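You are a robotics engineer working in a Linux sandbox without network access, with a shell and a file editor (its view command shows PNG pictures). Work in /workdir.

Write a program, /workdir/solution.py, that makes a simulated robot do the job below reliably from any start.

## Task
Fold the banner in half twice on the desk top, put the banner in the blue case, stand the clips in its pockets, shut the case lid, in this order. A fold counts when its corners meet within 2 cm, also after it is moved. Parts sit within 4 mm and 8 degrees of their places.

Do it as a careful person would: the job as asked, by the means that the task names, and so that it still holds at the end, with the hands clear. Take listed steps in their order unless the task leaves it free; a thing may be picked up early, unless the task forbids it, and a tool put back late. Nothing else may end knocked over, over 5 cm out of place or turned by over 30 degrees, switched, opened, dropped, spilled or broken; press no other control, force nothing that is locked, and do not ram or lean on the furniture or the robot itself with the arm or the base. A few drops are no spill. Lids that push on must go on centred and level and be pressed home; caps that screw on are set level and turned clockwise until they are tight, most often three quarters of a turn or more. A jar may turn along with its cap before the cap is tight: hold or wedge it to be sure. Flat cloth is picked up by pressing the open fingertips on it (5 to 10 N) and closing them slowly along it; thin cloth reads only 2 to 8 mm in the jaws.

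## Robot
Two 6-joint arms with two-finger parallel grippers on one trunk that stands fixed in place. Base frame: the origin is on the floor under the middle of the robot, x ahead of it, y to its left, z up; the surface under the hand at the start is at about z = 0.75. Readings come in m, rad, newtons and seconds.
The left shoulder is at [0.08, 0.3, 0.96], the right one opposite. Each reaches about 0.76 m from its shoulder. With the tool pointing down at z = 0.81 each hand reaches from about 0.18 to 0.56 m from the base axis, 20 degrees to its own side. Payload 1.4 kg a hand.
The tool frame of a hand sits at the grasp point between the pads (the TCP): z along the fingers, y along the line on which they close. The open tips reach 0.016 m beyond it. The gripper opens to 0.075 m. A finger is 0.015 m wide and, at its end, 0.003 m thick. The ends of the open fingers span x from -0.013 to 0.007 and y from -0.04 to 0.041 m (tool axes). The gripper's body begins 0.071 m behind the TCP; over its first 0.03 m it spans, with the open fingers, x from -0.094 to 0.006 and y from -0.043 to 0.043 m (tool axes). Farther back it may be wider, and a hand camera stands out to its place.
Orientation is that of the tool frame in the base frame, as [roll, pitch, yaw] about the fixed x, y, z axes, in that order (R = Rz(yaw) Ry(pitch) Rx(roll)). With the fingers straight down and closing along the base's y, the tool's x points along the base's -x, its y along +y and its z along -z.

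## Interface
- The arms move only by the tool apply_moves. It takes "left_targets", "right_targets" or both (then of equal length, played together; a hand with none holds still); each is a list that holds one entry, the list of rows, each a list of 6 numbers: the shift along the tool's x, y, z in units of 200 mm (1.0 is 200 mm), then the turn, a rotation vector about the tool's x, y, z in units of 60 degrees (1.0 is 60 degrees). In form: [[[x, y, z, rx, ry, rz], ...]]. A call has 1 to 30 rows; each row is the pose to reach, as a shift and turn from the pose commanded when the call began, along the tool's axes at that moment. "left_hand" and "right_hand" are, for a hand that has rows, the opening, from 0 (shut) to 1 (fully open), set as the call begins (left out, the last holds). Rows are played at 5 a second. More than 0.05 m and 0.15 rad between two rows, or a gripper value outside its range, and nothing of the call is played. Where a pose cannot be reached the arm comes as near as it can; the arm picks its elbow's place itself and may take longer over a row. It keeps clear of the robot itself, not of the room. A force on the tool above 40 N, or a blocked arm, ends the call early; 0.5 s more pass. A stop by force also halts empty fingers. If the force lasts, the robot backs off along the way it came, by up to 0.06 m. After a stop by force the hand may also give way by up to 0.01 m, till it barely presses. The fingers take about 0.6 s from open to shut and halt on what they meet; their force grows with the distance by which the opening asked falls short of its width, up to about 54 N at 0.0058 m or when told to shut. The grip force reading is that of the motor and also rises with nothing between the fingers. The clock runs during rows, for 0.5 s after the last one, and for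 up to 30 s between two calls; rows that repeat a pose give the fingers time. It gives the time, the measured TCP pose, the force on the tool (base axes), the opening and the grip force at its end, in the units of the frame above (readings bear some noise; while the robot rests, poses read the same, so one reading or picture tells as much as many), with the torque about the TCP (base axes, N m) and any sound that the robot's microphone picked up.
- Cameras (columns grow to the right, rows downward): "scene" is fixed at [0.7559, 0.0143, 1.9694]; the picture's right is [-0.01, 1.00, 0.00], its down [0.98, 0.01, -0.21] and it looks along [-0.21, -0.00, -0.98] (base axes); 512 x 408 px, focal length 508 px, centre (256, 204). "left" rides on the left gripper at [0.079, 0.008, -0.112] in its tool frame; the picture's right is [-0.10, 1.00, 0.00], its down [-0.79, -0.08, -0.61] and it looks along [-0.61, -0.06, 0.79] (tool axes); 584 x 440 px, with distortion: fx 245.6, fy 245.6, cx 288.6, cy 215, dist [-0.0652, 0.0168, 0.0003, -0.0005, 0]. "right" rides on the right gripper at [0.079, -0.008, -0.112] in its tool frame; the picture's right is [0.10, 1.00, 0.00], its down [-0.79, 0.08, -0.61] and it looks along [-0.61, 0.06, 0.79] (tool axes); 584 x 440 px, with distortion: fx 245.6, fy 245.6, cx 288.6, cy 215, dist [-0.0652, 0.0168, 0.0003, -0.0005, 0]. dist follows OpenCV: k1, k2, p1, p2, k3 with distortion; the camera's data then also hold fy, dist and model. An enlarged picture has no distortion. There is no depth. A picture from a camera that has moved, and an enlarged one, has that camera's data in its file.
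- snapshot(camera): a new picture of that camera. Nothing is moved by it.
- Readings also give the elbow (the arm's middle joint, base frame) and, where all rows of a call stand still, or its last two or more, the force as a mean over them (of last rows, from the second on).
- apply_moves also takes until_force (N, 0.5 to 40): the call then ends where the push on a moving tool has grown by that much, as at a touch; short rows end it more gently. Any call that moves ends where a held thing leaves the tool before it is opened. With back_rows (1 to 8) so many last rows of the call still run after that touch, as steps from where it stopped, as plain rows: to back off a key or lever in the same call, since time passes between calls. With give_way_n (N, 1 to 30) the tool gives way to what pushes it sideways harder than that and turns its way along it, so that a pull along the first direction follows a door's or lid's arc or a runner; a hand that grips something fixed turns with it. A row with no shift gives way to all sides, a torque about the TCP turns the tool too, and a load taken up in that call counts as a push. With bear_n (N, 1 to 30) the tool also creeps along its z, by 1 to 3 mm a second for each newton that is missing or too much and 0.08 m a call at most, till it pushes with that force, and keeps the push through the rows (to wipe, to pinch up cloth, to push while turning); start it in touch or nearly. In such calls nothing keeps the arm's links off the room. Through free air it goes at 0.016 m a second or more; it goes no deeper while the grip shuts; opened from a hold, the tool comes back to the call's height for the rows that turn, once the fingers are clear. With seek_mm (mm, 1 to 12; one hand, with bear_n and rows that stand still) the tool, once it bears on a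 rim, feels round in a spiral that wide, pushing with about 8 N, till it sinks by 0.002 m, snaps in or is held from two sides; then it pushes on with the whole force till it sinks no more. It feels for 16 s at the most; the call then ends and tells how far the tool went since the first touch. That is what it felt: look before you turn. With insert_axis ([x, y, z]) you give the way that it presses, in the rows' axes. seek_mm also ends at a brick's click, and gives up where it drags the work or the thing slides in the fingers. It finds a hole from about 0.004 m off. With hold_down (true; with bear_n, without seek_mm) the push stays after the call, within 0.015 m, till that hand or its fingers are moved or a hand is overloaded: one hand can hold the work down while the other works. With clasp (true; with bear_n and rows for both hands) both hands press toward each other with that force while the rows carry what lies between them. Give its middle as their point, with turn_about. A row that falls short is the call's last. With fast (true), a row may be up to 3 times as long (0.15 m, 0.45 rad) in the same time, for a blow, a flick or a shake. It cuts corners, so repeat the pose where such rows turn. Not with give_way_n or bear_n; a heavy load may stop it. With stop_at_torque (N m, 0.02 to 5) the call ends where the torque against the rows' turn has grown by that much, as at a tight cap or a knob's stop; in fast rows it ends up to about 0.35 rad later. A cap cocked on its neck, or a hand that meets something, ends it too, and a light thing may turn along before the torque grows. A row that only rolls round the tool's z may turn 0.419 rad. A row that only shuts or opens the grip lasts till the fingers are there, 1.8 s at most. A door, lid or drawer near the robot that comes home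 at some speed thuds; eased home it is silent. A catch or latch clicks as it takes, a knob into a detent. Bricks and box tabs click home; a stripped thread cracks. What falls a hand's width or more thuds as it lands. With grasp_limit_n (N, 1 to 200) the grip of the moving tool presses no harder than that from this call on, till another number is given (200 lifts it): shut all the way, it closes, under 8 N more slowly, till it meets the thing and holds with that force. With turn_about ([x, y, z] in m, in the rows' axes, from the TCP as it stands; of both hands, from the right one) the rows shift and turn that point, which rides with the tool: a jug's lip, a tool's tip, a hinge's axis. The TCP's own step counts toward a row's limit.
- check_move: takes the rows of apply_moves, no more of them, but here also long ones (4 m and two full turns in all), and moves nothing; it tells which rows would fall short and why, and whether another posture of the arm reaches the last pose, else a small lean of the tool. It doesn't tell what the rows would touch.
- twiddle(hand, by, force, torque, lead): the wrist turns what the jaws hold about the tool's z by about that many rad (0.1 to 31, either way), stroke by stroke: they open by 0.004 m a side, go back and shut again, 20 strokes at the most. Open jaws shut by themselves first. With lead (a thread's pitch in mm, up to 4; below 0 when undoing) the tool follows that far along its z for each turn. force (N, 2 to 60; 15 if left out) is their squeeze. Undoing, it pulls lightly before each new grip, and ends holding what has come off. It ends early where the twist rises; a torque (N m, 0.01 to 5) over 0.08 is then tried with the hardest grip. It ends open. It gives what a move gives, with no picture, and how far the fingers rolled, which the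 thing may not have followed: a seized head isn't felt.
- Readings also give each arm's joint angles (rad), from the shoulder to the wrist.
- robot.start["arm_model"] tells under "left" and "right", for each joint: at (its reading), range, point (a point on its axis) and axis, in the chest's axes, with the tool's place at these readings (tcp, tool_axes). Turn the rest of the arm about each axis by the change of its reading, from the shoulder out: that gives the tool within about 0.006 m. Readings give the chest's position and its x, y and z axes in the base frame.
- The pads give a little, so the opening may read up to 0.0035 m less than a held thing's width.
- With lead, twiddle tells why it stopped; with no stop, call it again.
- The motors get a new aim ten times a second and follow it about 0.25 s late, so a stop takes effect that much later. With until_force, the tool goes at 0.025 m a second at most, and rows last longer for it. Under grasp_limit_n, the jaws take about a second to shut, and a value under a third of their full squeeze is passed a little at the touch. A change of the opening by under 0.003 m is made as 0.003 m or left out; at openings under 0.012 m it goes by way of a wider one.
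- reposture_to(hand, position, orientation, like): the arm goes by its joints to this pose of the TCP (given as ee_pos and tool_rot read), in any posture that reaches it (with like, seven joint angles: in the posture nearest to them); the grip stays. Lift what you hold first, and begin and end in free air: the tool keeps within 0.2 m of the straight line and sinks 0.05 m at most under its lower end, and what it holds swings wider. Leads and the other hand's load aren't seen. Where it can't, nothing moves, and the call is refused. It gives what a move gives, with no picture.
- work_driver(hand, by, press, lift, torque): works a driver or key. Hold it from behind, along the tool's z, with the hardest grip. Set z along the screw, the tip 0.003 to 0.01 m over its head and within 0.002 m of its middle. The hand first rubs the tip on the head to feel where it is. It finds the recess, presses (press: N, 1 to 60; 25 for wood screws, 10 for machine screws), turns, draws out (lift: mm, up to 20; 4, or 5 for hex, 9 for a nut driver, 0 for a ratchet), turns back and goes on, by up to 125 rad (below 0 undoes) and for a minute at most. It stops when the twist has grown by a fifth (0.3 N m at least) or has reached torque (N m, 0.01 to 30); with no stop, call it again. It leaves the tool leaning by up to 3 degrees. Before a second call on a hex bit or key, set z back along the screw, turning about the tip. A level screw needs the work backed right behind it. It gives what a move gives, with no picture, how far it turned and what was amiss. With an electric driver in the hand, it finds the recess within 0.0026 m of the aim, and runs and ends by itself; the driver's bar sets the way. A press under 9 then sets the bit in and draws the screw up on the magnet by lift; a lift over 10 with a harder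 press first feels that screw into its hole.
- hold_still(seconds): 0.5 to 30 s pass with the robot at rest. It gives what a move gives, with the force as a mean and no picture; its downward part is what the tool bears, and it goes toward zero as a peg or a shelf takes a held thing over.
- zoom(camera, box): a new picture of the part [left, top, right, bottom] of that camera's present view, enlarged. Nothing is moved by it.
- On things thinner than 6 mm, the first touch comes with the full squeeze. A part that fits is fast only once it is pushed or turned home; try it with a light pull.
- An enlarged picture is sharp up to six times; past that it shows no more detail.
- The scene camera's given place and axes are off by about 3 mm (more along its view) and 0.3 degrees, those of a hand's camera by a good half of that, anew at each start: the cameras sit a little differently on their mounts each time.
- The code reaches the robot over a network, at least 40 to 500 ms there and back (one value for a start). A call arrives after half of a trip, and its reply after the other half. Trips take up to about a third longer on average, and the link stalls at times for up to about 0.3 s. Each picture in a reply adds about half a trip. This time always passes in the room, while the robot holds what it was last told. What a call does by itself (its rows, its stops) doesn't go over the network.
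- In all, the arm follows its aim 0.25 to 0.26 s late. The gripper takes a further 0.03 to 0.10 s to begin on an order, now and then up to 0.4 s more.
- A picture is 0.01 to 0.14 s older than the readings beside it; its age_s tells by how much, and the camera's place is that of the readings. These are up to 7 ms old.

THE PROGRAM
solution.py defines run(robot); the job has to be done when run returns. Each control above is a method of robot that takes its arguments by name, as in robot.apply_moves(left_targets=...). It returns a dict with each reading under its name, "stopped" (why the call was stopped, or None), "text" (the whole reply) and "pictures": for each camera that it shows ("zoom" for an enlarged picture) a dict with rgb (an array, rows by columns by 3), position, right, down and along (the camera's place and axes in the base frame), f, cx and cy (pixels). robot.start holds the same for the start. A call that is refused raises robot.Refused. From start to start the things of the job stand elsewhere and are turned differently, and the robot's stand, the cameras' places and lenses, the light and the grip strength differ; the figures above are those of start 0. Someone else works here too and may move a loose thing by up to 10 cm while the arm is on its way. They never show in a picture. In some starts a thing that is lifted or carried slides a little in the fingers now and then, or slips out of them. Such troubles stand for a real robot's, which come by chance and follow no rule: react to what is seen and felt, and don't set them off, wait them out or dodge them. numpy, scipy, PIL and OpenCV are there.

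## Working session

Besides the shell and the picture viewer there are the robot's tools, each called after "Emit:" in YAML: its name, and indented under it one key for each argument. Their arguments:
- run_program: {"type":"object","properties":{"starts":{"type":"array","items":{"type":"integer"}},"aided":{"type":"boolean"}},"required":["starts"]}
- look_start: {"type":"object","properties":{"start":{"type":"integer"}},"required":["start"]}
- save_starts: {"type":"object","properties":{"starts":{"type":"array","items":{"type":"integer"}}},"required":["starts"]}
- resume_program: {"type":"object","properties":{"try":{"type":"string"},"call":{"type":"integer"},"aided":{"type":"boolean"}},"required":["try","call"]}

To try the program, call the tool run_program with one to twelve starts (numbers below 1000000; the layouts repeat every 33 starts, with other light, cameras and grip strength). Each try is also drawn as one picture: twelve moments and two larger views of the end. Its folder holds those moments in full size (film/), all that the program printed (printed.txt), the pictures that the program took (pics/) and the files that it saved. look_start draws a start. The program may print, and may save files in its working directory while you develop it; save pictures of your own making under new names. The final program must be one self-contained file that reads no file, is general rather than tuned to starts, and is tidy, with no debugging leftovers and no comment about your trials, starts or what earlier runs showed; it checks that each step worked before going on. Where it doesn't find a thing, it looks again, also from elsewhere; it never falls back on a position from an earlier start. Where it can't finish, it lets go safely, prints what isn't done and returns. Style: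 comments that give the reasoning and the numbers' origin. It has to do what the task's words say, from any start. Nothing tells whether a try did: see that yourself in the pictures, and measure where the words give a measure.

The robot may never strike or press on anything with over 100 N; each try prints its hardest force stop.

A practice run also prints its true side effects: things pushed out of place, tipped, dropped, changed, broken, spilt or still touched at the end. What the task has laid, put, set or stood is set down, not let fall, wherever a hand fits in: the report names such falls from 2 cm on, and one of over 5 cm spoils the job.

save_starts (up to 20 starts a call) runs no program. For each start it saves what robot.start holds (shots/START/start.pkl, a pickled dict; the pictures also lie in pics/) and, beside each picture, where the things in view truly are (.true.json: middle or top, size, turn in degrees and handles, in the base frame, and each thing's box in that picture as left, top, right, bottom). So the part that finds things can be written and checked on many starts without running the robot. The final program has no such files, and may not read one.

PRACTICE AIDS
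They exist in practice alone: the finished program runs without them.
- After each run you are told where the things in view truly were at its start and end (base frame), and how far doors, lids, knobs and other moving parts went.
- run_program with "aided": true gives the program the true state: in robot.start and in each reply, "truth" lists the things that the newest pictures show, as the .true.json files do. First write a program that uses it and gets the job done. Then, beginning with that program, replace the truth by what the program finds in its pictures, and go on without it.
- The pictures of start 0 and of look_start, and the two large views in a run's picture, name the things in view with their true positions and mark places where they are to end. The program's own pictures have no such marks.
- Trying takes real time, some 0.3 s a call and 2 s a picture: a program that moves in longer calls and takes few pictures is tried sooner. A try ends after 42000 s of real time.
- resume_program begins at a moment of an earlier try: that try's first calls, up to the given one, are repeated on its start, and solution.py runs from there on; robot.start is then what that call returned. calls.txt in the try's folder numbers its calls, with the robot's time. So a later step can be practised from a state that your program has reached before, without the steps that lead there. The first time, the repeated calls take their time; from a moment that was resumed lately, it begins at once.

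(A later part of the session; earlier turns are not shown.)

```bash
cd /workdir; cat src/20_pictures.py src/27_models.py src/35_clipview.py; cat dev/b.sh dev/r.sh dev/last.sh dev/views.py dev/shots.py dev/lib.py; ls runs | tail -30
```

```text
# ---------------------------------------------------------------------------------------------
# Pictures
# ---------------------------------------------------------------------------------------------


class Camera:
    """A picture together with the place that it was taken from."""

    def __init__(self, picture):
        self.rgb = np.asarray(picture["rgb"])
        self.position = np.array(picture["position"], float)
        self.axes = np.array([picture["right"], picture["down"], picture["along"]], float).T
        self.focal = np.array([picture["f"], picture.get("fy", picture["f"])], float)
        # The given centre counts from the picture's corner, the pixel indices from a pixel's middle.
        self.centre = np.array([picture["cx"], picture["cy"]], float) - 0.5
        self.lens = np.array(picture.get("dist", np.zeros(5)), float)

    def moved(self, change, pivot):
        """This camera shifted by change[:3] and turned about the pivot by change[3:]."""
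        camera, spin = copy(self), turn(change[3:])
        camera.position, camera.axes = pivot + spin @ (self.position - pivot) + change[:3], spin @ self.axes
        return camera

    def pixels(self, points):
        local = (np.asarray(points) - self.position) @ self.axes
        depth = np.maximum(local[..., 2], 1e-3)
        x, y = np.clip(local[..., 0] / depth, -3, 3), np.clip(local[..., 1] / depth, -3, 3)
        k1, k2, p1, p2, k3 = self.lens
        r2 = x * x + y * y
        radial = 1 + r2 * (k1 + r2 * (k2 + r2 * k3))
        bent = np.stack([x * radial + 2 * p1 * x * y + p2 * (r2 + 2 * x * x),
                         y * radial + p1 * (r2 + 2 * y * y) + 2 * p2 * x * y], -1)
        return bent * self.focal + self.centre

    def rays(self, pixels):
        flat = ((np.asarray(pixels, float) - self.centre) / self.focal).reshape(-1, 1, 2)
        straight = cv2.undistortPoints(flat, np.eye(3), self.lens).reshape(-1, 2)
        return np.column_stack([straight, np.ones(len(straight))]) @ self.axes.T

    def on_plane(self, pixels, height):
        rays = self.rays(pixels)
        reach = (DESK_Z + height - self.position[2]) / np.minimum(rays[:, 2], -1e-3)
        return (self.position + rays * reach[:, None])[:, :2]

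    def sample(self, image, points, outside=0):
        """The values of an image of this camera where the points (an array of rows and columns) show."""
        where = self.pixels(points).astype(np.float32)
        return cv2.remap(image, where[..., 0], where[..., 1], cv2.INTER_LINEAR, borderValue=(outside,) * 4)


def tints(rgb):
    """Logarithmic red-to-green and blue-to-green ratios, which shadows leave alone, and the brightness."""
    logs = np.log(cv2.GaussianBlur(rgb.astype(np.float32), (0, 0), 0.6) + 6)
    return logs[..., 0] - logs[..., 1], logs[..., 2] - logs[..., 1], logs.mean(-1)


def purpleness(rgb):
    """About 0.55 on the banner's ground, 0.15 on its print and near 0 on desk, robot, case and clips."""
    red, blue, _ = tints(rgb)
    return np.where(blue > -0.05, 0.55 * blue + 0.83 * red, np.minimum(0.55 * blue + 0.83 * red, 0)).astype(np.float32)


def blueness(rgb):
    """1 on the case, about a half on the banner and 0 on the desk, grey things and clips."""
    red, blue, _ = tints(rgb)
    return np.clip((blue - red - 0.1) / 0.7, 0, 1)


def orangeness(rgb):
    """1 on the clips and 0 on the desk, whose red tints were measured as over 0.4 and under 0.19; 0 on the banner."""
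    red, blue, _ = tints(rgb)
    return np.clip((red - 0.14) / 0.3, 0, 1) * np.clip((0.05 - blue) / 0.25, 0, 1)


def disc(radius):
    return cv2.getStructuringElement(cv2.MORPH_ELLIPSE, (2 * radius + 1, 2 * radius + 1))


def covered(rgb):
    """The pixels of banner and clips, and those next to them."""
    return cv2.dilate(((purpleness(rgb) > 0.3) | (orangeness(rgb) > 0.5)).astype(np.uint8), disc(3)) > 0


def fill_hull(mask, pixels):
    cv2.fillConvexPoly(mask, cv2.convexHull(np.clip(pixels, -4000, 4000).round().astype(np.int32)), 1)


def box_corners(low, high):
    return np.array(list(product(*zip(low, high))))


class Chart:
    """A level rectangle over the desk as a grid of cells: rows run along x, columns along y."""

    def __init__(self, low, high, height=0.0, cell=0.001):
        self.low, self.cell = np.array(low, float), cell
        x, y = (np.arange(low[k], high[k], cell) for k in (0, 1))
        self.points = np.stack([*np.meshgrid(x, y, indexing="ij"), np.full((len(x), len(y)), DESK_Z + height)], -1)

    def read(self, image, places):
        """An image's values at places on the desk."""
        cells = (np.asarray(places) - self.low) / self.cell
        return ndimage.map_coordinates(image, np.moveaxis(cells, -1, 0), order=1)

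    def outline(self, mask):
        """The longest outline in a mask, counterclockwise on the desk."""
        contours, _ = cv2.findContours(mask.astype(np.uint8), cv2.RETR_EXTERNAL, cv2.CHAIN_APPROX_NONE)
        line = self.low + max(contours, key=len)[:, 0, ::-1] * self.cell
        return line if cv2.contourArea(line.astype(np.float32), True) > 0 else line[::-1]
# ---------------------------------------------------------------------------------------------
# The case and the clips
# ---------------------------------------------------------------------------------------------

# The case's own frame lies on the desk under its middle, with x toward the hinge.
# The sizes were measured by fitting these boxes to pictures from many sides.
CASE_HALF, CASE_INSIDE, CASE_RIM, CASE_FLOOR = 0.1277, 0.125, 0.044, 0.004
FRAME_TOP, DIVIDER_X = 0.015, (-0.0675, -0.0625)
POCKET_X, POCKET_YS, POCKET_HALF = -0.0962, (-0.09, -0.03, 0.03, 0.09), (0.0137, 0.0212)
HINGE = np.array([0.131, 0.0, 0.046])
LID_OPEN, LID_LENGTH = np.radians(105), 0.258
TAB_END, TAB_HALF = 0.28, 0.03
CLIP_HALF, CLIP_HEIGHT, CLIP_WALL = (0.02, 0.0125), 0.03, 0.004


def case_body():
    """Floor, divider, walls, rounded corners and the grey frame. The pockets' edges show at the frame's top."""
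    outer, inner, end, foot = CASE_HALF, CASE_INSIDE, 0.122, 0.004
    boxes = [([-inner, -inner, 0.003], [inner, inner, CASE_FLOOR], 1),
             ([DIVIDER_X[0], -inner, foot], [DIVIDER_X[1], inner, FRAME_TOP + 0.002], 1)]
    for near, far in ((-outer, -inner), (inner, outer)):
        boxes += [([near, -end, foot], [far, end, CASE_RIM], 1), ([-end, near, foot], [end, far, CASE_RIM], 1)]
    for x, y in product((-0.124, 0.124), repeat=2):
        boxes.append(([x - 0.0022, y - 0.0022, foot], [x + 0.0022, y + 0.0022, CASE_RIM], 1))
    front, back = POCKET_X - POCKET_HALF[0], POCKET_X + POCKET_HALF[0]
    for near, far in ((-inner, front), (back, DIVIDER_X[0])):
        boxes.append(([near, -inner, CASE_FLOOR], [far, inner, FRAME_TOP], 0))
    cuts = [-inner] + [y + side * POCKET_HALF[1] for y in POCKET_YS for side in (-1, 1)] + [inner]
    boxes += [([front, cuts[k], CASE_FLOOR], [back, cuts[k + 1], FRAME_TOP], k % 2) for k in range(len(cuts) - 1)]
    return Solid.of(boxes, 0.007)


CASE_BODY = case_body()
# The lid as it lies when shut, seen from the hinge.
CASE_LID = Solid.of([([-LID_LENGTH, -0.1272, -0.002], [-0.001, 0.1272, 0.002], 1)], 0.007)


class Case:
    """Where the case stands and how far its lid is open."""

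    def __init__(self, x, y, yaw, lid=LID_OPEN):
        self.place, self.yaw, self.lid = np.array([x, y]), yaw, lid

    def point(self, local):
        return at(self.place, 0) + np.asarray(local) @ yawed(self.yaw).T

    def local(self, points):
        return (np.asarray(points) - at(self.place, 0)) @ yawed(self.yaw)

    def solid(self):
        return (CASE_BODY + CASE_LID.placed(HINGE, turn([0, self.lid, 0]))).placed(at(self.place, 0), yawed(self.yaw))

    def on_lid(self, radius, y=0.0, above=0.0):
        """The point of the lid this far from the hinge."""
        return self.point(HINGE + turn([0, self.lid, 0]) @ [-radius, y, above])

    def clearance(self, hand, pose, walls=True):
        """How far the arm stays from the lid, and from the case's body."""
        middles, radii = arm_spheres(hand, pose)
        local = self.local(middles)
        from_hinge = (local - HINGE) @ turn([0, self.lid, 0])
        beyond = [np.abs(from_hinge + [TAB_END / 2, 0, 0]) - [TAB_END / 2, CASE_HALF, 0.004]]
        if walls:
            beyond.append(np.abs(local) - [CASE_HALF, CASE_HALF, CASE_RIM])
        return float((np.linalg.norm(np.maximum(beyond, 0), axis=-1) - radii).min())


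# A clip is a channel that is open upward and at its ends; its frame lies under its middle, x along it.
CLIP = Solid.of([([-CLIP_HALF[0], near, 0], [CLIP_HALF[0], far, top], 1) for near, far, top in (
    (-CLIP_HALF[1], CLIP_WALL - CLIP_HALF[1], CLIP_HEIGHT), (CLIP_HALF[1] - CLIP_WALL, CLIP_HALF[1], CLIP_HEIGHT),
    (CLIP_WALL - CLIP_HALF[1], CLIP_HALF[1] - CLIP_WALL, CLIP_WALL))], 0.003)
# ---------------------------------------------------------------------------------------------
# Seeing the clips
# ---------------------------------------------------------------------------------------------


class Clip:
    """Where a clip stands on the desk; its yaw is that of its length, and counts up to half a turn."""

    def __init__(self, x, y, yaw, foot=0.0):
        self.place, self.yaw, self.foot = np.array([x, y]), yaw, foot
        self.match = 1.0  # the share of its outline that a picture bore out

    def solid(self):
        return CLIP.placed(at(self.place, self.foot), yawed(self.yaw))

    def corners(self):
        half = np.array([*CLIP_HALF, CLIP_HEIGHT])
        return at(self.place, self.foot) + box_corners(half * [-1, -1, 0], half) @ yawed(self.yaw).T


def orange_patches(camera):
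    """The orange patches that are about as large as a clip on the desk would show there, as (place, mask)."""
    orange = ((orangeness(camera.rgb) > 0.5) & ~camera.hidden).astype(np.uint8)
    count, labels, stats, middles = cv2.connectedComponentsWithStats(cv2.morphologyEx(orange, cv2.MORPH_CLOSE, disc(1)))
    patches = []
    for label in range(1, count):
        place = camera.on_plane(middles[label][None], CLIP_HEIGHT / 2)[0]
        expected = cv2.contourArea(cv2.convexHull(camera.pixels(Clip(*place, 0).corners()).astype(np.float32)))
        if 0.3 * expected < stats[label, cv2.CC_STAT_AREA] < 2.5 * expected:
            patches.append((place, labels == label))
    return patches


def fit_clip(camera, place, mask, foot=0.0, foot_doubt=0.001):
    """The clip that shows as this patch."""
    def overlap(yaw):
        drawn = np.zeros(mask.shape, np.uint8)
        fill_hull(drawn, camera.pixels(Clip(*place, yaw).corners()))
        return (mask & (drawn > 0)).sum() / (mask | (drawn > 0)).sum()

    yaw = max(np.arange(0, np.pi, np.pi / 12), key=overlap)
    size = np.sqrt(mask.sum())
    numbers, _, match = fit_edges(lambda v: (Clip(*v).solid(), camera), [*place, yaw, foot], [0.01, 0.01, 0.3, foot_doubt],
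                                  orangeness(camera.rgb), (max(3, size / 6), max(3, size / 12), 3), camera.hidden)
    clip = Clip(*numbers)
    clip.match = match
    return clip


def seated_in(camera, origin, axes, pocket):
    """Whether a picture shows a clip seated in this pocket of the case at that origin and with those axes.

    One that sits on the frame or leans would show 4 mm or more off the middle, or with another outline.
    """
    screen = CASE_BODY.placed(origin, axes).as_screen()

    def build(off):
        return CLIP.placed(origin + axes @ [POCKET_X + off[0], pocket + off[1], CASE_FLOOR], axes @ yawed(np.pi / 2 + off[2])) + screen, camera

    off, _, match = fit_edges(build, np.zeros(3), [0.002, 0.002, 0.05], orangeness(camera.rgb), (7, 4, 3), camera.hidden)
    log('  seated', pocket, (off[:2] * 1000).round(1), round(np.degrees(off[2])), round(match, 2))
    return np.abs(off[:2]).max() < 0.0035 and abs(off[2]) < 0.12 and match > 0.4
#!/bin/bash
cd /workdir; cat src/*.py dev/dbg.py dev/$1.py > solution.py; python3 -m py_compile solution.py && echo built
#!/bin/bash
# r.sh eN ckfile... : build with embedded checkpoints
cd /workdir; E=$1; shift; cat src/*.py dev/dbg.py dev/$E.py > solution.py
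python3 - "$@" <<'P'
import sys,base64,pickle
with open('solution.py','a') as f:
    for p in sys.argv[1:]:
        b=open(p,'rb').read(); c=pickle.loads(b); print(p,'call',c['n'],'t',c['t'])
        f.write(f"CK[{p!r}]={base64.b64encode(b)!r}\n")
P
python3 -m py_compile solution.py && echo built
#!/bin/bash
# prints log.txt of the last batch of runs (optional grep pattern)
B=$(ls runs | tail -1 | cut -d_ -f1)
for R in runs/${B}_*; do echo "== $R"; cat $R/log.txt 2>/dev/null | grep -E "${1:-.}" | cut -c1-${2:-200}; done
import sys,glob,cv2,numpy as np
# views.py RUN starts cols W : one row per start, duplicates dropped
R,S,cols,W=sys.argv[1],sys.argv[2].split(','),int(sys.argv[3]),int(sys.argv[4]); skip=int(sys.argv[5]) if len(sys.argv)>5 else 2
rows=[]; H=int(W*.66)
for s in S:
    ims=[];prev=None
    for f in sorted(glob.glob(f'/workdir/runs/{R}_start{s}/view*.jpg'))[skip:]:
        i=cv2.imread(f); k=W/i.shape[1]; i=cv2.resize(i,None,fx=k,fy=k,interpolation=cv2.INTER_AREA)
        o=np.zeros((H,W,3),np.uint8); o[:min(H,len(i))]=i[:H,:W]; o[-14:,:W//2]=i[-14:,:W//2]
        if prev is not None and (np.abs(o.astype(int)-prev).max(2)>40).mean()<0.004: continue
        prev=o.astype(int); o=o.copy(); cv2.putText(o,s,(W-25,H-4),0,.45,(0,255,255),1); ims.append(o)
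    rows+=ims
rows+=[rows[0]*0]*(-len(rows)%cols)
cv2.imwrite('/workdir/v/a.png',np.vstack([np.hstack(rows[k:k+cols]) for k in range(0,len(rows),cols)])); print(len(rows))
import sys,glob,cv2,numpy as np
R,cols,W=sys.argv[1],int(sys.argv[2]),int(sys.argv[3])
fs=[f for r in R.split(',') for f in sorted(glob.glob(f'/workdir/runs/{r}/'+(sys.argv[4] if len(sys.argv)>4 else 'shot*.jpg')))]
ims=[]
for f in fs:
    i=cv2.imread(f); k=W/max(i.shape[:2]); i=cv2.resize(i,None,fx=k,fy=k,interpolation=cv2.INTER_AREA); o=np.zeros((W,W,3),np.uint8); o[:len(i),:i.shape[1]]=i[:W,:W]
    if '*' in R or ',' in R: cv2.putText(o,f.split('/')[-2][4:],(3,W-5),0,.45,(0,255,255),1)
    ims.append(o)
ims+=[ims[0]*0]*(-len(ims)%cols)
cv2.imwrite('/workdir/v/a.png',np.vstack([np.hstack(ims[k:k+cols]) for k in range(0,len(ims),cols)])); print(len(fs))
import glob,json,pickle,os,sys
exec(''.join(open(f).read() for f in sorted(glob.glob('/workdir/src/*.py')))+open('/workdir/dev/dbg.py').read())
np.set_printoptions(precision=4,suppress=True,linewidth=200)
def log(*x): print(*x)
def load(png):
    d=json.load(open(png[:-4]+'.json')); d['rgb']=cv2.imread(png)[...,::-1].copy(); c=Camera(d); c.hidden=np.zeros(c.rgb.shape[:2],bool); return c
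025_start4
025_start5
025_start6
026_start0
026_start1
026_start10
026_start11
026_start16
026_start2
026_start22
026_start3
026_start4
026_start5
026_start6
026_start7
027_start7
028_start7
029_start7
030_start0
030_start1
030_start11
030_start13
030_start16
030_start2
030_start22
030_start24
030_start4
030_start5
030_start6
030_start7
```

```bash
cd /workdir; python3 dev/views.py 030 0,1,2,4,5,6 8 240
```

```text
64
```

View /workdir/v/a.png

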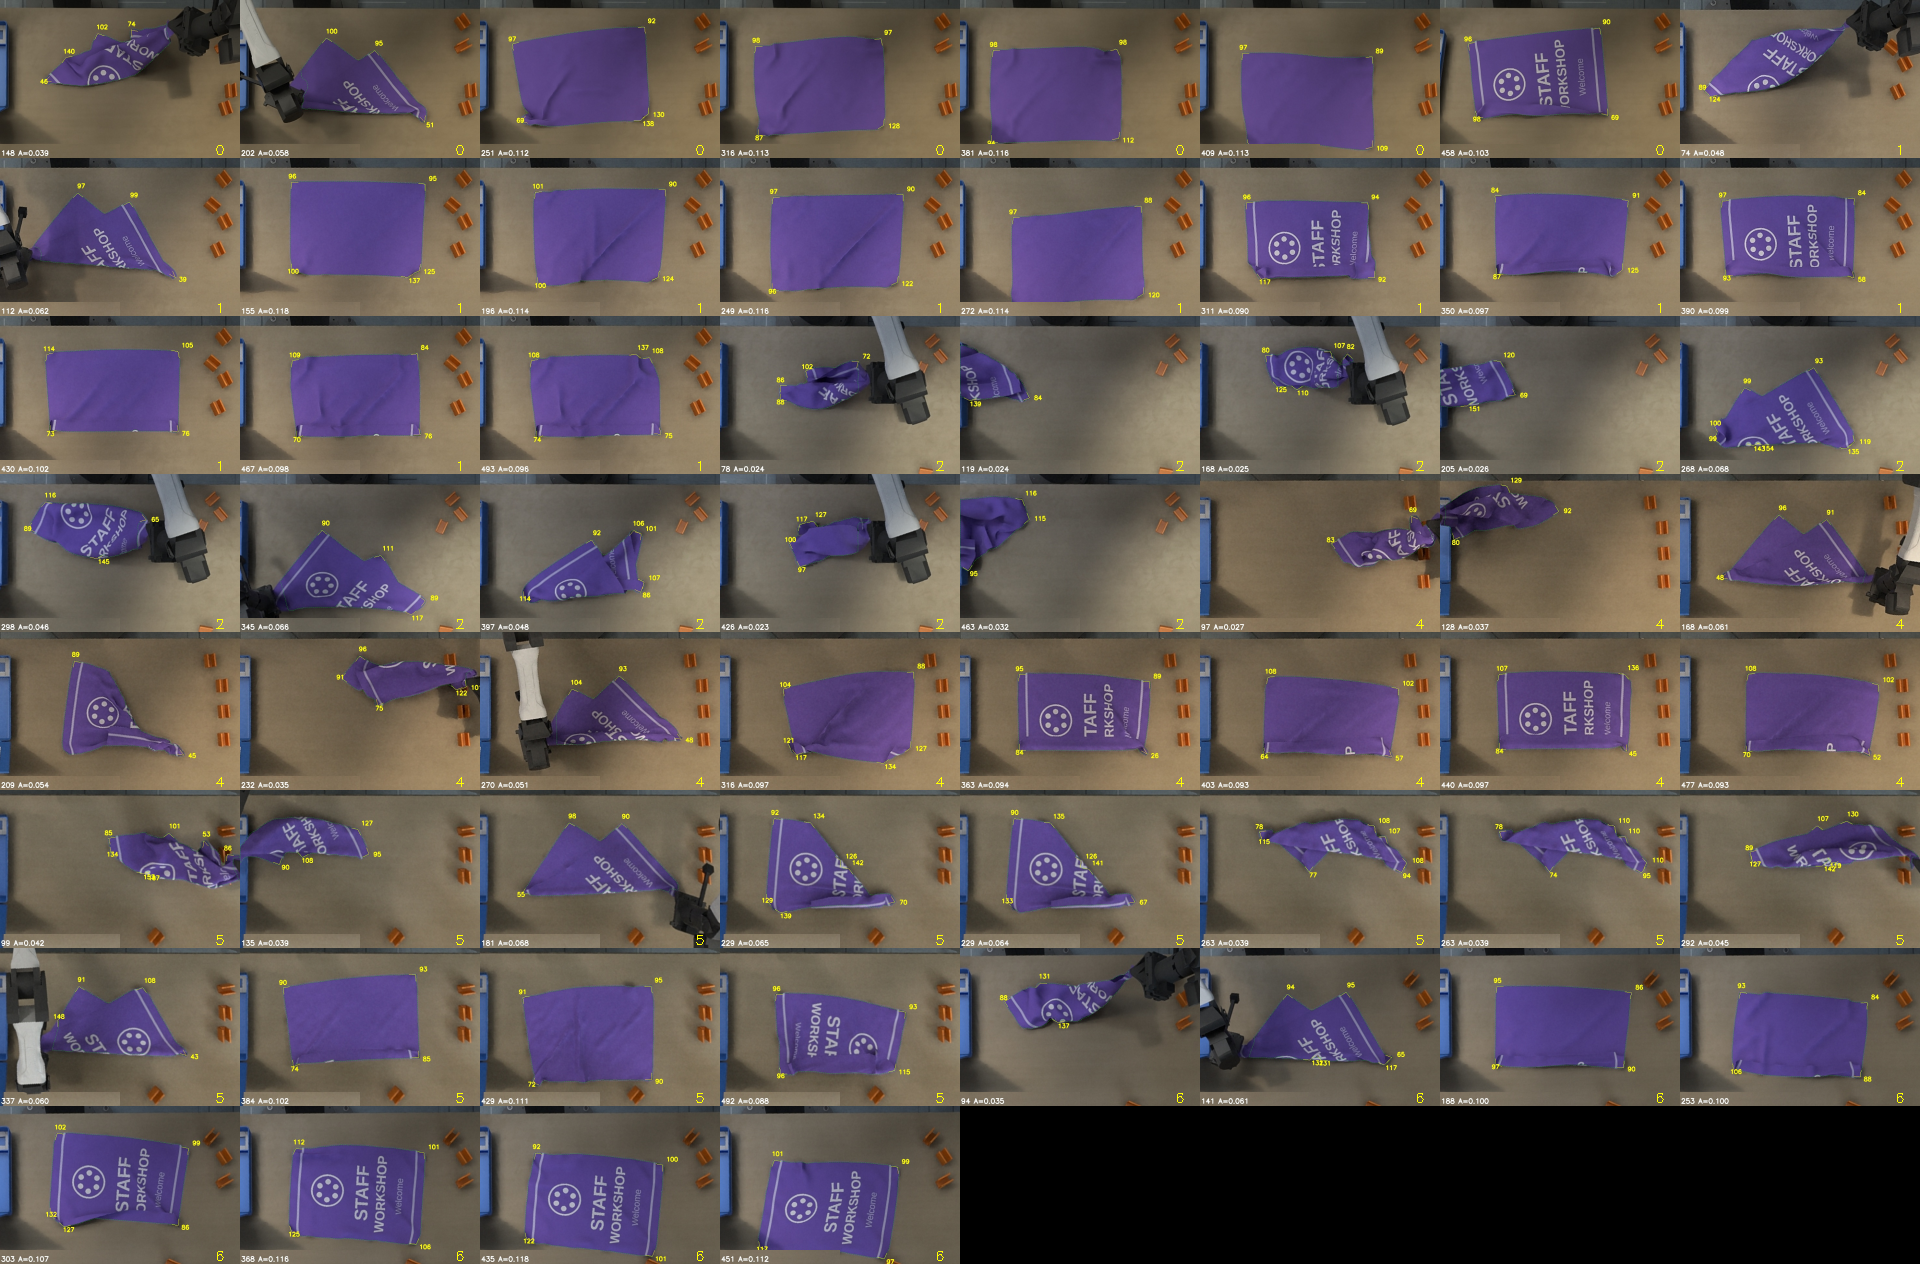

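```bash
cd /workdir; cat dev/e20.py; for r in runs/026_*; do echo == $r; grep -E "FOLD|lab|LAB|hung|layer" $r/log.txt | cut -c1-220 | head -14; done
```

```text
def truth_now(s):
    s.eyes.robot.snapshot(camera='scene'); return corners(s.eyes.robot.last)
def dbg_halves(s,tag,lane):
    C=truth_now(s)
    if C is None: return
    m=(fingertips(s.arms.pose('left'))+fingertips(s.arms.pose('right')))/2
    log('  ',tag,mm([[*lane.local((c-m)[:2]),(c-m)[2]] for c in C]),'span',mm(s.span()))
def dbg_ear(s,grasp,lane,stations):
    a=s.arms
    def ear(tag):
        C=truth_now(s); i=np.argsort(C[:,:2]@lane.ahead)[:2]; i=i[np.argsort(i%2)]; v=lane.local((C[i[1]]-C[i[0]])[:2]); d=norm(v)
        is_ear=0.268<d<0.284 and 0.008<v[0]<0.045
        log('EAR' if is_ear else 'no ear',tag,i.tolist(),mm(d),mm(v)); return is_ear
    def P(l,*st): return [grasp.poses(l,*x) for x in st]
    if not ear('first'): return True
    L=grasp.drop
    for k in s.remedies:
        if not s.carry(P(lane,(0.12,0.6*L),(-HANG_BACK,L+0.06)),0.25): return False
        if k=='A':
            ok=s.shake_out(lane,0.12,10) and s.carry(P(lane,*stations),0.17)
        elif k=='B':
            e=Lane([s.edge,lane.point(0.1)[1]],0.0)
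            ok=(s.carry(P(e,(-0.028,L+0.05)),0.15,wait=8) and s.carry(P(e,(-0.028,L-0.1),(0.04,L-0.12),(0.18,L-0.2)),0.12)
                and s.carry(P(e,(0.28,L-0.2)),0.01))
            dbg_halves(s,'edge',e)
            ok=ok and s.carry(P(lane,*stations[3:]),0.12)
        elif k=='C':
            ok=(s.carry(P(lane,(0.2,L+0.05)),0.2,wait=5) and s.carry(P(lane,(0.17,L-0.03),(0.03,L-0.12),(-0.02,L-0.12)),0.15,wait=8)
                and s.carry(P(lane,(-HANG_BACK,L+0.06)),0.2,wait=8) and s.carry(P(lane,*stations),0.17))
        if not ok: return False
        if not ear('after '+k): break
    return True
def dbg_layers(s,pinches):
    a=s.arms; M,Cp=pinches; lane=Lane(M.tip.place,bearing(M.tip.inward))
    def state(tag):
        s.eyes.robot.snapshot(camera='left'); C=corners(s.eyes.robot.last)
        if C is None: C=truth_now(s)
        log('  layers',tag,inlane(C,lane),'F',a.state['left_force'][2],'gap',a.gap('left'))
        return np.array([norm(C[0]-C[1]),norm(C[2]-C[3])]) if norm(C[0]-C[1])<.35 and norm(C[0]-C[1])>.1 else np.array([norm(C[0]-C[3]),norm(C[1]-C[2])])
    if s.travel({p.hand:p.pose(0.04) for p in pinches},{p.hand:p.opening for p in pinches},0.12,wait=1): return None
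    for depth in s.depths:
        before=state('before')
        a.go('left',M.pose(0.012),speed=0.1,wait=1); sh=(M.pose(0.012)[0]-a.pose('left')[0])[:2]
        a.go('left',M.pose(-depth,sh),speed=0.07)
        for share in (.25,.5,.75,1): a.play({'left':[M.pose(-depth,sh)]},{'left':M.opening*(1-share)},grasp_limit_n=40)
        got=before-state('depth %.3f'%depth); log('GATHERED',depth,mm(got))
        if got.min()>0.025:
            a.go('left',M.pose(0.02),speed=0.1,gap=0,despite=("left the tool","arm was blocked"))
            return pinches if s._press_and_close([Cp]) is None and s.holds('right') else None
        a.go('left',M.pose(-0.015,sh),speed=0.07)
        for share in (.33,.66,1): a.play({'left':[M.pose(-0.015,sh)]},{'left':M.opening*share})
        a.go('left',M.pose(0.04),speed=0.1)
    state('undone')
    pairs=[(p,q) for p,q in product(s.pinch_choices('left',M.tip,0.048,SCOOP,2),s.pinch_choices('right',Cp.tip,ON_FLAT,PLEAT,2))
           if all(between_arms({k.hand:k.pose(r,shut=t) for k in (p,q)})>ARM_ROOM-.005 for r,t in((0,1),(.05,0)))]
    if not pairs: log('no scoop pair'); return None
    pair=min(pairs,key=pinching_cost)
    if not s.pinch(pair,flat=True): return None
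    state('scooped')
    if not s.tent: return pair
    a.follow({p.hand:[p.pose(0.04,shut=1)] for p in pair},0.08); state('tent')
    s.release({'left':-pair[0].closing},0.045); state('let go')
    q=pair[1]
    again=[p for p in s.pinch_choices('left',M.tip,0.06,PLEAT,2) if all(between_arms({'left':p.pose(r),'right':q.pose(.02,shut=1)})>ARM_ROOM-.005 for r in(0,.08))]
    if not again: log('no second pleat'); return None
    p=again[0]; p.inset=p.inset+0.006*p.tip.inward
    a.go('right',q.pose(0.015,shut=1),speed=0.08); a.go('left',p.pose(0.08),speed=0.3,gap=0.06,wait=1); state('over')
    a.go('left',p.pose(0.015),speed=0.1,wait=1); sh=(p.pose(0.015)[0]-a.pose('left')[0])[:2]; a.go('left',p.pose(0.002,sh),speed=0.05); state('down')
    a.grip({'left':0.03},grasp_limit_n=30); a.grip({'left':0}); a.go('left',p.pose(0.02),speed=0.1); state('regripped')
    return [p,q] if s.holds('left') else None
def lax_edge(view,lane):
    edge=Lane.behind([view.tip_toward(side*lane.left-lane.ahead) for side in (1,-1)])
    cs=[view.corner(edge.corner(0,side*SHORT/2),0.04) for side in (1,-1)]
    if None in cs: return None
    bends=np.abs((view.stretch(cs[0].index,cs[1].index)-cs[0].place)@edge.ahead).max(); off=norm(cs[0].place-cs[1].place)-SHORT
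    log('edge',mm(cs[0].place),mm(cs[1].place),'off',mm(off),'bends',mm(bends),'missing',mm([c.missing for c in cs]))
    Spreader.view=view
    return cs if -0.025<off<0.012 and bends<0.032 else None
Spreader.clean_edge=staticmethod(lax_edge)
def main(robot):
    CAP[0]=430
    n=which(robot); a,e=begin(robot)
    clips,cloth=ClipHands(a,e),Stower(a,e)
    k=[0,1,2,3,4,5,6,7,10,11,16,22].index(n) if n in (0,1,2,3,4,5,6,7,10,11,16,22) else n
    cloth.variant=k//2%2; cloth.swing=(0.08,0.115)[k%2]; cloth.remedies=('ABC','BCA','CAB')[k%3]; cloth.depths=((.02,.045),(.045,))[k%4==3]; cloth.tent=k//2%2==0
    log('variant',cloth.variant,cloth.swing,cloth.remedies,cloth.depths,cloth.tent)
    for attempt in range(2):
        flat=cloth.spread(5,clips.clear_lane)
        if not flat: break
        checkpoint('flat',a,e)
        ends=cloth.fold_once(Spreader.view,flat)
        packet=ends and cloth.fold_again(ends)
        if packet:
            ok=cloth.stow(*packet); log('STOW RESULT',ok)
        if ends or a.state['time']>300: break
    cloth.let_go()
== runs/026_start0
[391.2|2815]    hung [[-2,148,-178],[-4,-127,-161],[7,-162,-187],[24,115,-190]] span 251
[416.2|2974] FOLD1 true 43 top-bottom l,r ['[-30,26,1]', '[-29,32,2]'] [[0,159,2],[6,-118,3],[34,-150,1],[29,133,1]]
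[422.1|2988]   layers before [[8,159,2],[14,-118,3],[43,-150,1],[38,133,1]] F 1.1 gap 0.055
== runs/026_start1
[349.7|2674]    hung [[18,-137,-186],[53,106,-176],[-8,126,-178],[-2,-117,-135]] span 235
[370.7|2863] FOLD1 true 53 top-bottom l,r ['[-3,-17,3]', '[50,2,18]'] [[-1,-139,1],[-4,119,4],[-1,137,1],[49,-137,19]]
[375.8|2875]   layers before [[1,-139,1],[-3,119,4],[0,137,1],[50,-137,19]] F 1.4 gap 0.0552
[388.0|2969]   layers depth 0.020 [[-3,-101,1],[-2,109,2],[-1,117,2],[47,-121,19]] F 12.7 gap 0.0021
== runs/026_start10
== runs/026_start11
== runs/026_start16
== runs/026_start2
== runs/026_start22
[303.0|2065]    hung [[1,154,-190],[-13,-105,-170],[1,-163,-169],[29,104,-169]] span 251
[331.1|2322] FOLD1 true 52 top-bottom l,r ['[-29,43,0]', '[-7,46,0]'] [[0,163,1],[-5,-112,1],[2,-158,1],[30,120,1]]
[336.0|2335]   layers before [[14,163,1],[9,-112,1],[16,-158,1],[44,120,1]] F 1.1 gap 0.0545
[344.7|2409]   layers depth 0.045 [[2,146,1],[-5,-80,1],[-4,-131,1],[36,110,1]] F 21.9 gap 0.002
== runs/026_start3
== runs/026_start4
== runs/026_start5
[220.2|1384]    hung [[2,149,-177],[14,-137,-172],[24,-146,-197],[32,125,-196]] span 254
[246.0|1597] FOLD1 true 27 top-bottom l,r ['[-4,25,9]', '[-24,-5,6]'] [[9,155,10],[34,-139,2],[10,-144,8],[13,129,1]]
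[251.2|1611]   layers before [[17,155,10],[42,-139,2],[18,-144,8],[21,129,1]] F 1.4 gap 0.0551
[265.6|1719]   layers depth 0.020 [[17,139,7],[33,-115,1],[6,-106,5],[18,121,1]] F 8.1 gap 0.0027
[280.2|1874]    hung [[20,81,-134],[-3,69,-131],[-2,99,-131],[0,89,-125]] span 175
[299.6|2031] FOLD2 true 27 [[21,84,1],[6,75,3],[10,102,8],[25,93,9]]
[332.2|2387] FOLD3 true 30 [[469,-394,5],[450,-404,7],[454,-376,16],[467,-386,15]]
== runs/026_start6
== runs/026_start7
[238.7|1530]    hung [[1,159,-171],[19,-121,-161],[35,-148,-196],[16,124,-200]] span 251
[263.8|1727] FOLD1 true 34 top-bottom l,r ['[12,32,4]', '[-15,-20,1]'] [[3,157,5],[25,-133,2],[10,-153,3],[-9,124,1]]
[269.9|1743]   layers before [[16,157,5],[38,-133,2],[23,-153,3],[4,124,1]] F 2.1 gap 0.0551
[280.2|1839]   layers depth 0.045 [[0,139,3],[16,-100,2],[-4,-115,2],[-3,108,1]] F 25.1 gap 0.002
```

```bash
cd /workdir; grep -hE "TEXT|STOP" runs/030_*/log.txt | cut -c1-330 | sed 's/^\[[^]]*\] //' | sort | uniq -c | sort -rn | head -40; tail -5 runs/030_start1/log.txt | cut -c1-200
```

```text
     22 STOP row 1 (left hand): the held thing left the tool
     12 STOP row 1 (right hand): the held thing left the tool
      4 STOP row 3 (left hand): the held thing left the tool
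      1 TEXT 58 left hand out of reach, approached as far as the arm can: row 6 (row 6: the arm can't take that pose from this posture; short by 0.005 m and 0.0 rad)
      1 TEXT 266 right hand out of reach, approached as far as the arm can: row 3 (row 3: the arm can't take that pose from this posture; short by 0.011 m and 0.017 rad)
      1 TEXT 155 right hand out of reach, approached as far as the arm can: row 9 (row 9: joint 4 at its end (1 is at the shoulder); short by 0.013 m and 0.0 rad)
      1 STOP row 9 (left hand): the held thing left the tool
      1 STOP row 7 (right hand): FORCE 40 N (the readings are from after the stop) ([0.5653, -0.1707, 0.8155], [-0.4, -0.6, -3.3], [0.2, 1.22, 0.0, 0.57, 1.18, 1.48, 0.26], 15, [-0.2, 0.61, 0.1, -0.09, 0.13, 2.26])
      1 STOP row 3 (left hand): FORCE 40 N (the readings are from after the stop) ([0.5866, 0.2962, 0.7841], [-5.4, -0.5, 0.8], [-0.03, 1.34, 0.0, 0.44, 1.19, 1.51, 0.25], 3, [-0.05, -0.03, -0.3, 0.02, -0.08, 0.0])
      1 STOP row 14 (left hand): the arm was blocked ([0.1405, 0.4835, 0.992], [-1.6, -1.7, -2.2], [-1.08, -0.02, 0.0, 1.82, 1.44, 1.59, -0.27], 14, [1.76, 1.21, -0.87, 0.05, 0.06, -0.56])
      1 STOP row 11 (right hand): the arm was blocked ([0.1658, -0.5185, 0.9823], [0.9, -2.8, 1.3], [-1.13, -0.03, 0.0, 1.84, 1.25, 1.51, -0.18], 11, [1.3, -1.95, -1.45, 0.23, 0.12, 0.56])
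      1 STOP row 1 (right hand): FORCE 40 N (the readings are from after the stop) ([0.602, -0.2097, 0.7889], [4.7, 1.1, -1.9], [0.12, 1.27, 0.0, 0.57, 1.03, 1.55, 0.46], 3, [-0.05, 0.03, -0.25, -0.01, -0.03, -0.0])
      1 STOP row 1 (right hand): FORCE 40 N (the readings are from after the stop) ([0.5913, -0.2175, 0.785], [-12.6, -1.5, -0.1], [0.12, 1.27, 0.0, 0.58, 1.07, 1.56, 0.44], 1, [-0.04, 0.01, 0.0, 0.0, -0.0, -0.0])
      1 STOP row 1 (left hand): FORCE 40 N (the readings are from after the stop) ([0.3931, 0.1612, 0.7669], [1.1, 0.4, 2.7], [0.26, 0.65, 0.0, 1.87, 0.59, 1.51, 1.05], 1, [-0.01, -0.09, -0.01, 0.04, -0.01, -0.01])
[493.2|4384] sheet [343,142] 0.03 size [249,395] extent [253,400] lack [29,11,0,11] A 0.096
[493.2|4385] near [[350,312],[359,-52]] 364 [108, 109] A 0.096
[493.2|4385] ROUND edge
[499.9|4436] STOP row 1 (left hand): the held thing left the tool
[499.9|4436] TIME UP
```

```bash
cd /workdir; head -75 runs/030_start6/log.txt | cut -c1-210; ls runs/030_start6 runs/030_start6/pics | head -60
```

```text
[1.9|10] case [437,-270] [  0.4 105.4] 0.98
[1.9|12] cal scene [ 0.6 -6.6  1.7] [ 0.29  0.   -0.09] 0.96
[5.8|19] cal right [ 0.6 -2.2  3.5] [ 0.32 -1.3  -0.06] 0.94
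[8.8|28] cal right [ 3.6  0.3 -2.9] [ 0.28 -0.14  0.44] 0.74
[12.6|37] cal right [-0.4 -1.7 -2.6] [ 0.14 -0.47 -0.11] 0.95
[18.4|53] cal left [ 8.4  7.9 -1.9] [2.12 1.46 0.9 ] 0.88
[20.8|60] cal left [ 0.1 -5.9  3.3] [ 0.67  0.17 -0.26] 0.82
[23.1|67] cal left [ 1.4 -1.3  3. ] [ 0.4  -0.02 -0.62] 0.76
[26.8|75] checkpoint cal 18
[26.8|75] variant 2 3
[26.8|78] near [[466,220],[543,77]] 163 [73, 172] A 0.034
[26.8|78] ROUND diagonal
[26.8|80] clips [('[327,477]', 138, np.float64(0.97)), ('[450,328]', 140, np.float64(0.98)), ('[579,275]', 168, np.float64(0.97)), ('[719,360]', 67, np.float64(0.97))]
[31.4|91] sight l [-2,2] 140 foot -2 1.0
[34.6|98] pick l [449,330] yaw -40 tilt 0.0 twist 3.1 off [-1,0,1]
[36.6|103] gap 0.0242
[41.7|124] put l [387,515] off [-3,0,-2] [0.6, -0.5, 5.0]
[46.6|138] clips [('[327,477]', 138, np.float64(0.96)), ('[388,516]', 33, np.float64(1.0)), ('[579,275]', 168, np.float64(0.97)), ('[719,360]', 68, np.float64(0.97))]
[51.4|150] sight l [-2,2] 170 foot -5 1.0
[54.6|158] pick l [577,277] yaw -100 tilt 0.0 twist 1.6 off [-2,0,-2]
[56.6|163] gap 0.0394
[62.8|189] put l [457,515] off [-2,1,-4] [-1.5, 0.0, 1.5]
[67.6|202] clips [('[327,477]', 138, np.float64(0.99)), ('[388,516]', 33, np.float64(1.0)), ('[461,517]', 120, np.float64(1.0)), ('[719,360]', 67, np.float64(0.97))]
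[81.7|286] pinch l [460,214] ang 70 yaw -89 tilt 0.0 askew 0  press -0,1,-2 shut 33,3,-1 up 22,3,23 gap 0.0022
[90.8|371]    single ['[2,24,46,36]']
[94.4|402] trailing r exp [382,-31] off [9,-2] from holder 351 0.4
[102.4|477] STOP row 1 (right hand): the held thing left the tool
[106.9|498] pinch r [391,-33] ang 88 yaw -16 tilt 0.0 askew 0  press 1,2,5 shut 22,-2,6 up 22,1,19 gap 0.0017
[119.0|606] taut 488
[119.0|609]    taut ['[1,25,50,37]', '[49,37,1,24]']
[119.0|609] lane [297,196] 0.0 cost 7.9
[125.5|664]    shaken [[-1,0,-2],[1,-14,-22],[0,-47,0],[3,-32,-21]] [248,391,254,373]
[141.1|780] trailing l exp [297,282] off [66,-1] from holder 373 0.8
[151.5|864] pinch l [363,280] ang 95 yaw 80 tilt 0.0 askew 0  press -3,-2,-2 shut 30,-3,-2 up 28,0,28 gap 0.002
[161.9|947] taut 377
[161.9|949]    taut ['[23,1,39,45]', '[48,38,1,25]']
[161.9|951] lane [297,192] 0.0 cost 2.1
[169.7|1011]    shaken [[2,3,-24],[1,0,-1],[0,-37,0],[3,-38,-26]] [237,367,260,411]
[187.7|1122] sheet [347,209] -0.03 size [244,409] extent [253,418] lack [9,4,9,3] A 0.1
[187.7|1122] CORNERS pass nl0:10/14/2 nr3:7/2/1 fl1:56/88/2 fr2:50/69/30 far [58,54,48]
[187.7|1128] stroke [('l', '[624,387]', -47, 0.45), ('r', '[614,16]', 43, 0.75)]
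[204.3|1245] stroke [('l', '[610,272]', -92, 0)]
[220.3|1343] stroke [('l', '[607,132]', 88, -0.2)]
[234.9|1419] stroke [('l', '[347,424]', 43, 0), ('r', '[335,-7]', 133, 0)]
[253.3|1531] sheet [373,209] -0.08 size [252,405] extent [256,410] lack [7,11,16,10] A 0.1
[253.3|1533] near [[395,407],[364,16]] 393 [84, 93] A 0.1
[253.3|1533] ROUND edge
[263.7|1598] STOP row 1 (left hand): the held thing left the tool
[268.2|1629] pinch l [395,407] ang 84 yaw 44 tilt 0.0 askew 0  press -2,-1,-2 shut 15,2,-2 up 25,3,24 gap 0.0016
[268.2|1633] pinch r [364,16] ang 93 yaw 125 tilt 0.0 askew 0  press -1,2,6 shut 35,-3,6 up 24,-5,21 gap 0.002
[277.0|1712] taut 380
[277.0|1715]    taut ['[1,23,47,38]', '[38,46,26,1]']
[283.6|1785]    shaken [[1,0,-2],[4,1,-25],[2,-38,-28],[1,-37,-2]] [230,400,262,365]
[302.9|2035] sheet [323,204] -0.09 size [255,407] extent [293,419] lack [12,8,4,5] A 0.107
[302.9|2035] CORNERS pass nl1:14/18/1 nr2:13/8/1 fl0:43/61/36 fr3:38/35/20 far [42,41,33]
[302.9|2047] stroke [('l', '[612,366]', 119, 0), ('r', '[585,-14]', 40, 0.6)]
[318.0|2244] stroke [('l', '[593,250]', -95, 0)]
[335.1|2404] stroke [('l', '[600,109]', 85, -0.4)]
[349.6|2555] stroke [('l', '[337,420]', 40, 0), ('r', '[298,-10]', 130, 0)]
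[367.9|2763] sheet [350,199] -0.07 size [289,409] extent [296,412] lack [9,23,8,16] A 0.116
[367.9|2763] CORNERS pass nl1:13/18/1 nr2:25/22/1 fl0:16/21/1 fr3:26/19/9 far [9,10,7]
[367.9|2776] stroke [('l', '[666,394]', -49, 0.75), ('r', '[634,-31]', 41, 0.6)]
[384.1|2948] stroke [('l', '[659,249]', 109, -0.4)]
[402.5|3112] stroke [('l', '[649,109]', -71, 0.75)]
[416.9|3258] stroke [('l', '[358,414]', 41, 0), ('r', '[334,-12]', 131, 0)]
[435.0|3436] sheet [380,196] -0.1 size [290,410] extent [294,414] lack [10,16,7,15] A 0.118
[435.0|3436] CORNERS last nl1:14/19/1 nr2:19/15/1 fl0:14/20/2 fr3:23/18/7 far [8,9,7]
[451.2|3565] chisel right [619,19] [656,-48]
[451.2|3567] sheet [400,175] -0.04 size [277,405] extent [295,427] lack [6,23,21,3] A 0.112
[451.2|3567] CORNERS chiselled nl1:9/14/1 nr2:30/26/1 fl0:35/43/1 fr3:25/26/7 far [17,24,20]
[451.2|3579] near [[415,379],[394,-3]] 382 [98, 101] A 0.112
[451.2|3579] sheet [400,175] -0.04 size [277,405] extent [295,426] lack [6,22,21,3] A 0.112
[451.2|3579] KIND 2 True
[451.2|3579] ROUND edge
[461.8|3687] STOP row 1 (left hand): the held thing left the tool
runs/030_start6:
calls.txt
ck_cal.pkl
film
film.png
log.txt
pics
printed.txt
shot01.jpg
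shot02.jpg
shot03.jpg
shot04.jpg
shot05.jpg
shot06.jpg
shot07.jpg
shot08.jpg
shot09.jpg
shot10.jpg
shot11.jpg
shot12.jpg
shot13.jpg
shot14.jpg
shot15.jpg
shot16.jpg
shot17.jpg
shot18.jpg
solution.py
view01.jpg
view02.jpg
view03.jpg
view04.jpg
view05.jpg
view06.jpg
view07.jpg
view08.jpg
view09.jpg
view10.jpg
view11.jpg
view12.jpg

runs/030_start6/pics:
000_left.json
000_left.png
000_right.json
000_right.png
000_scene.json
000_scene.png
002_scene.json
002_scene.png
003_zoom.json
003_zoom.png
004_zoom.json
004_zoom.png
006_right.json
006_right.png
009_right.json
009_right.png
011_right.json
011_right.png
015_left.json
```

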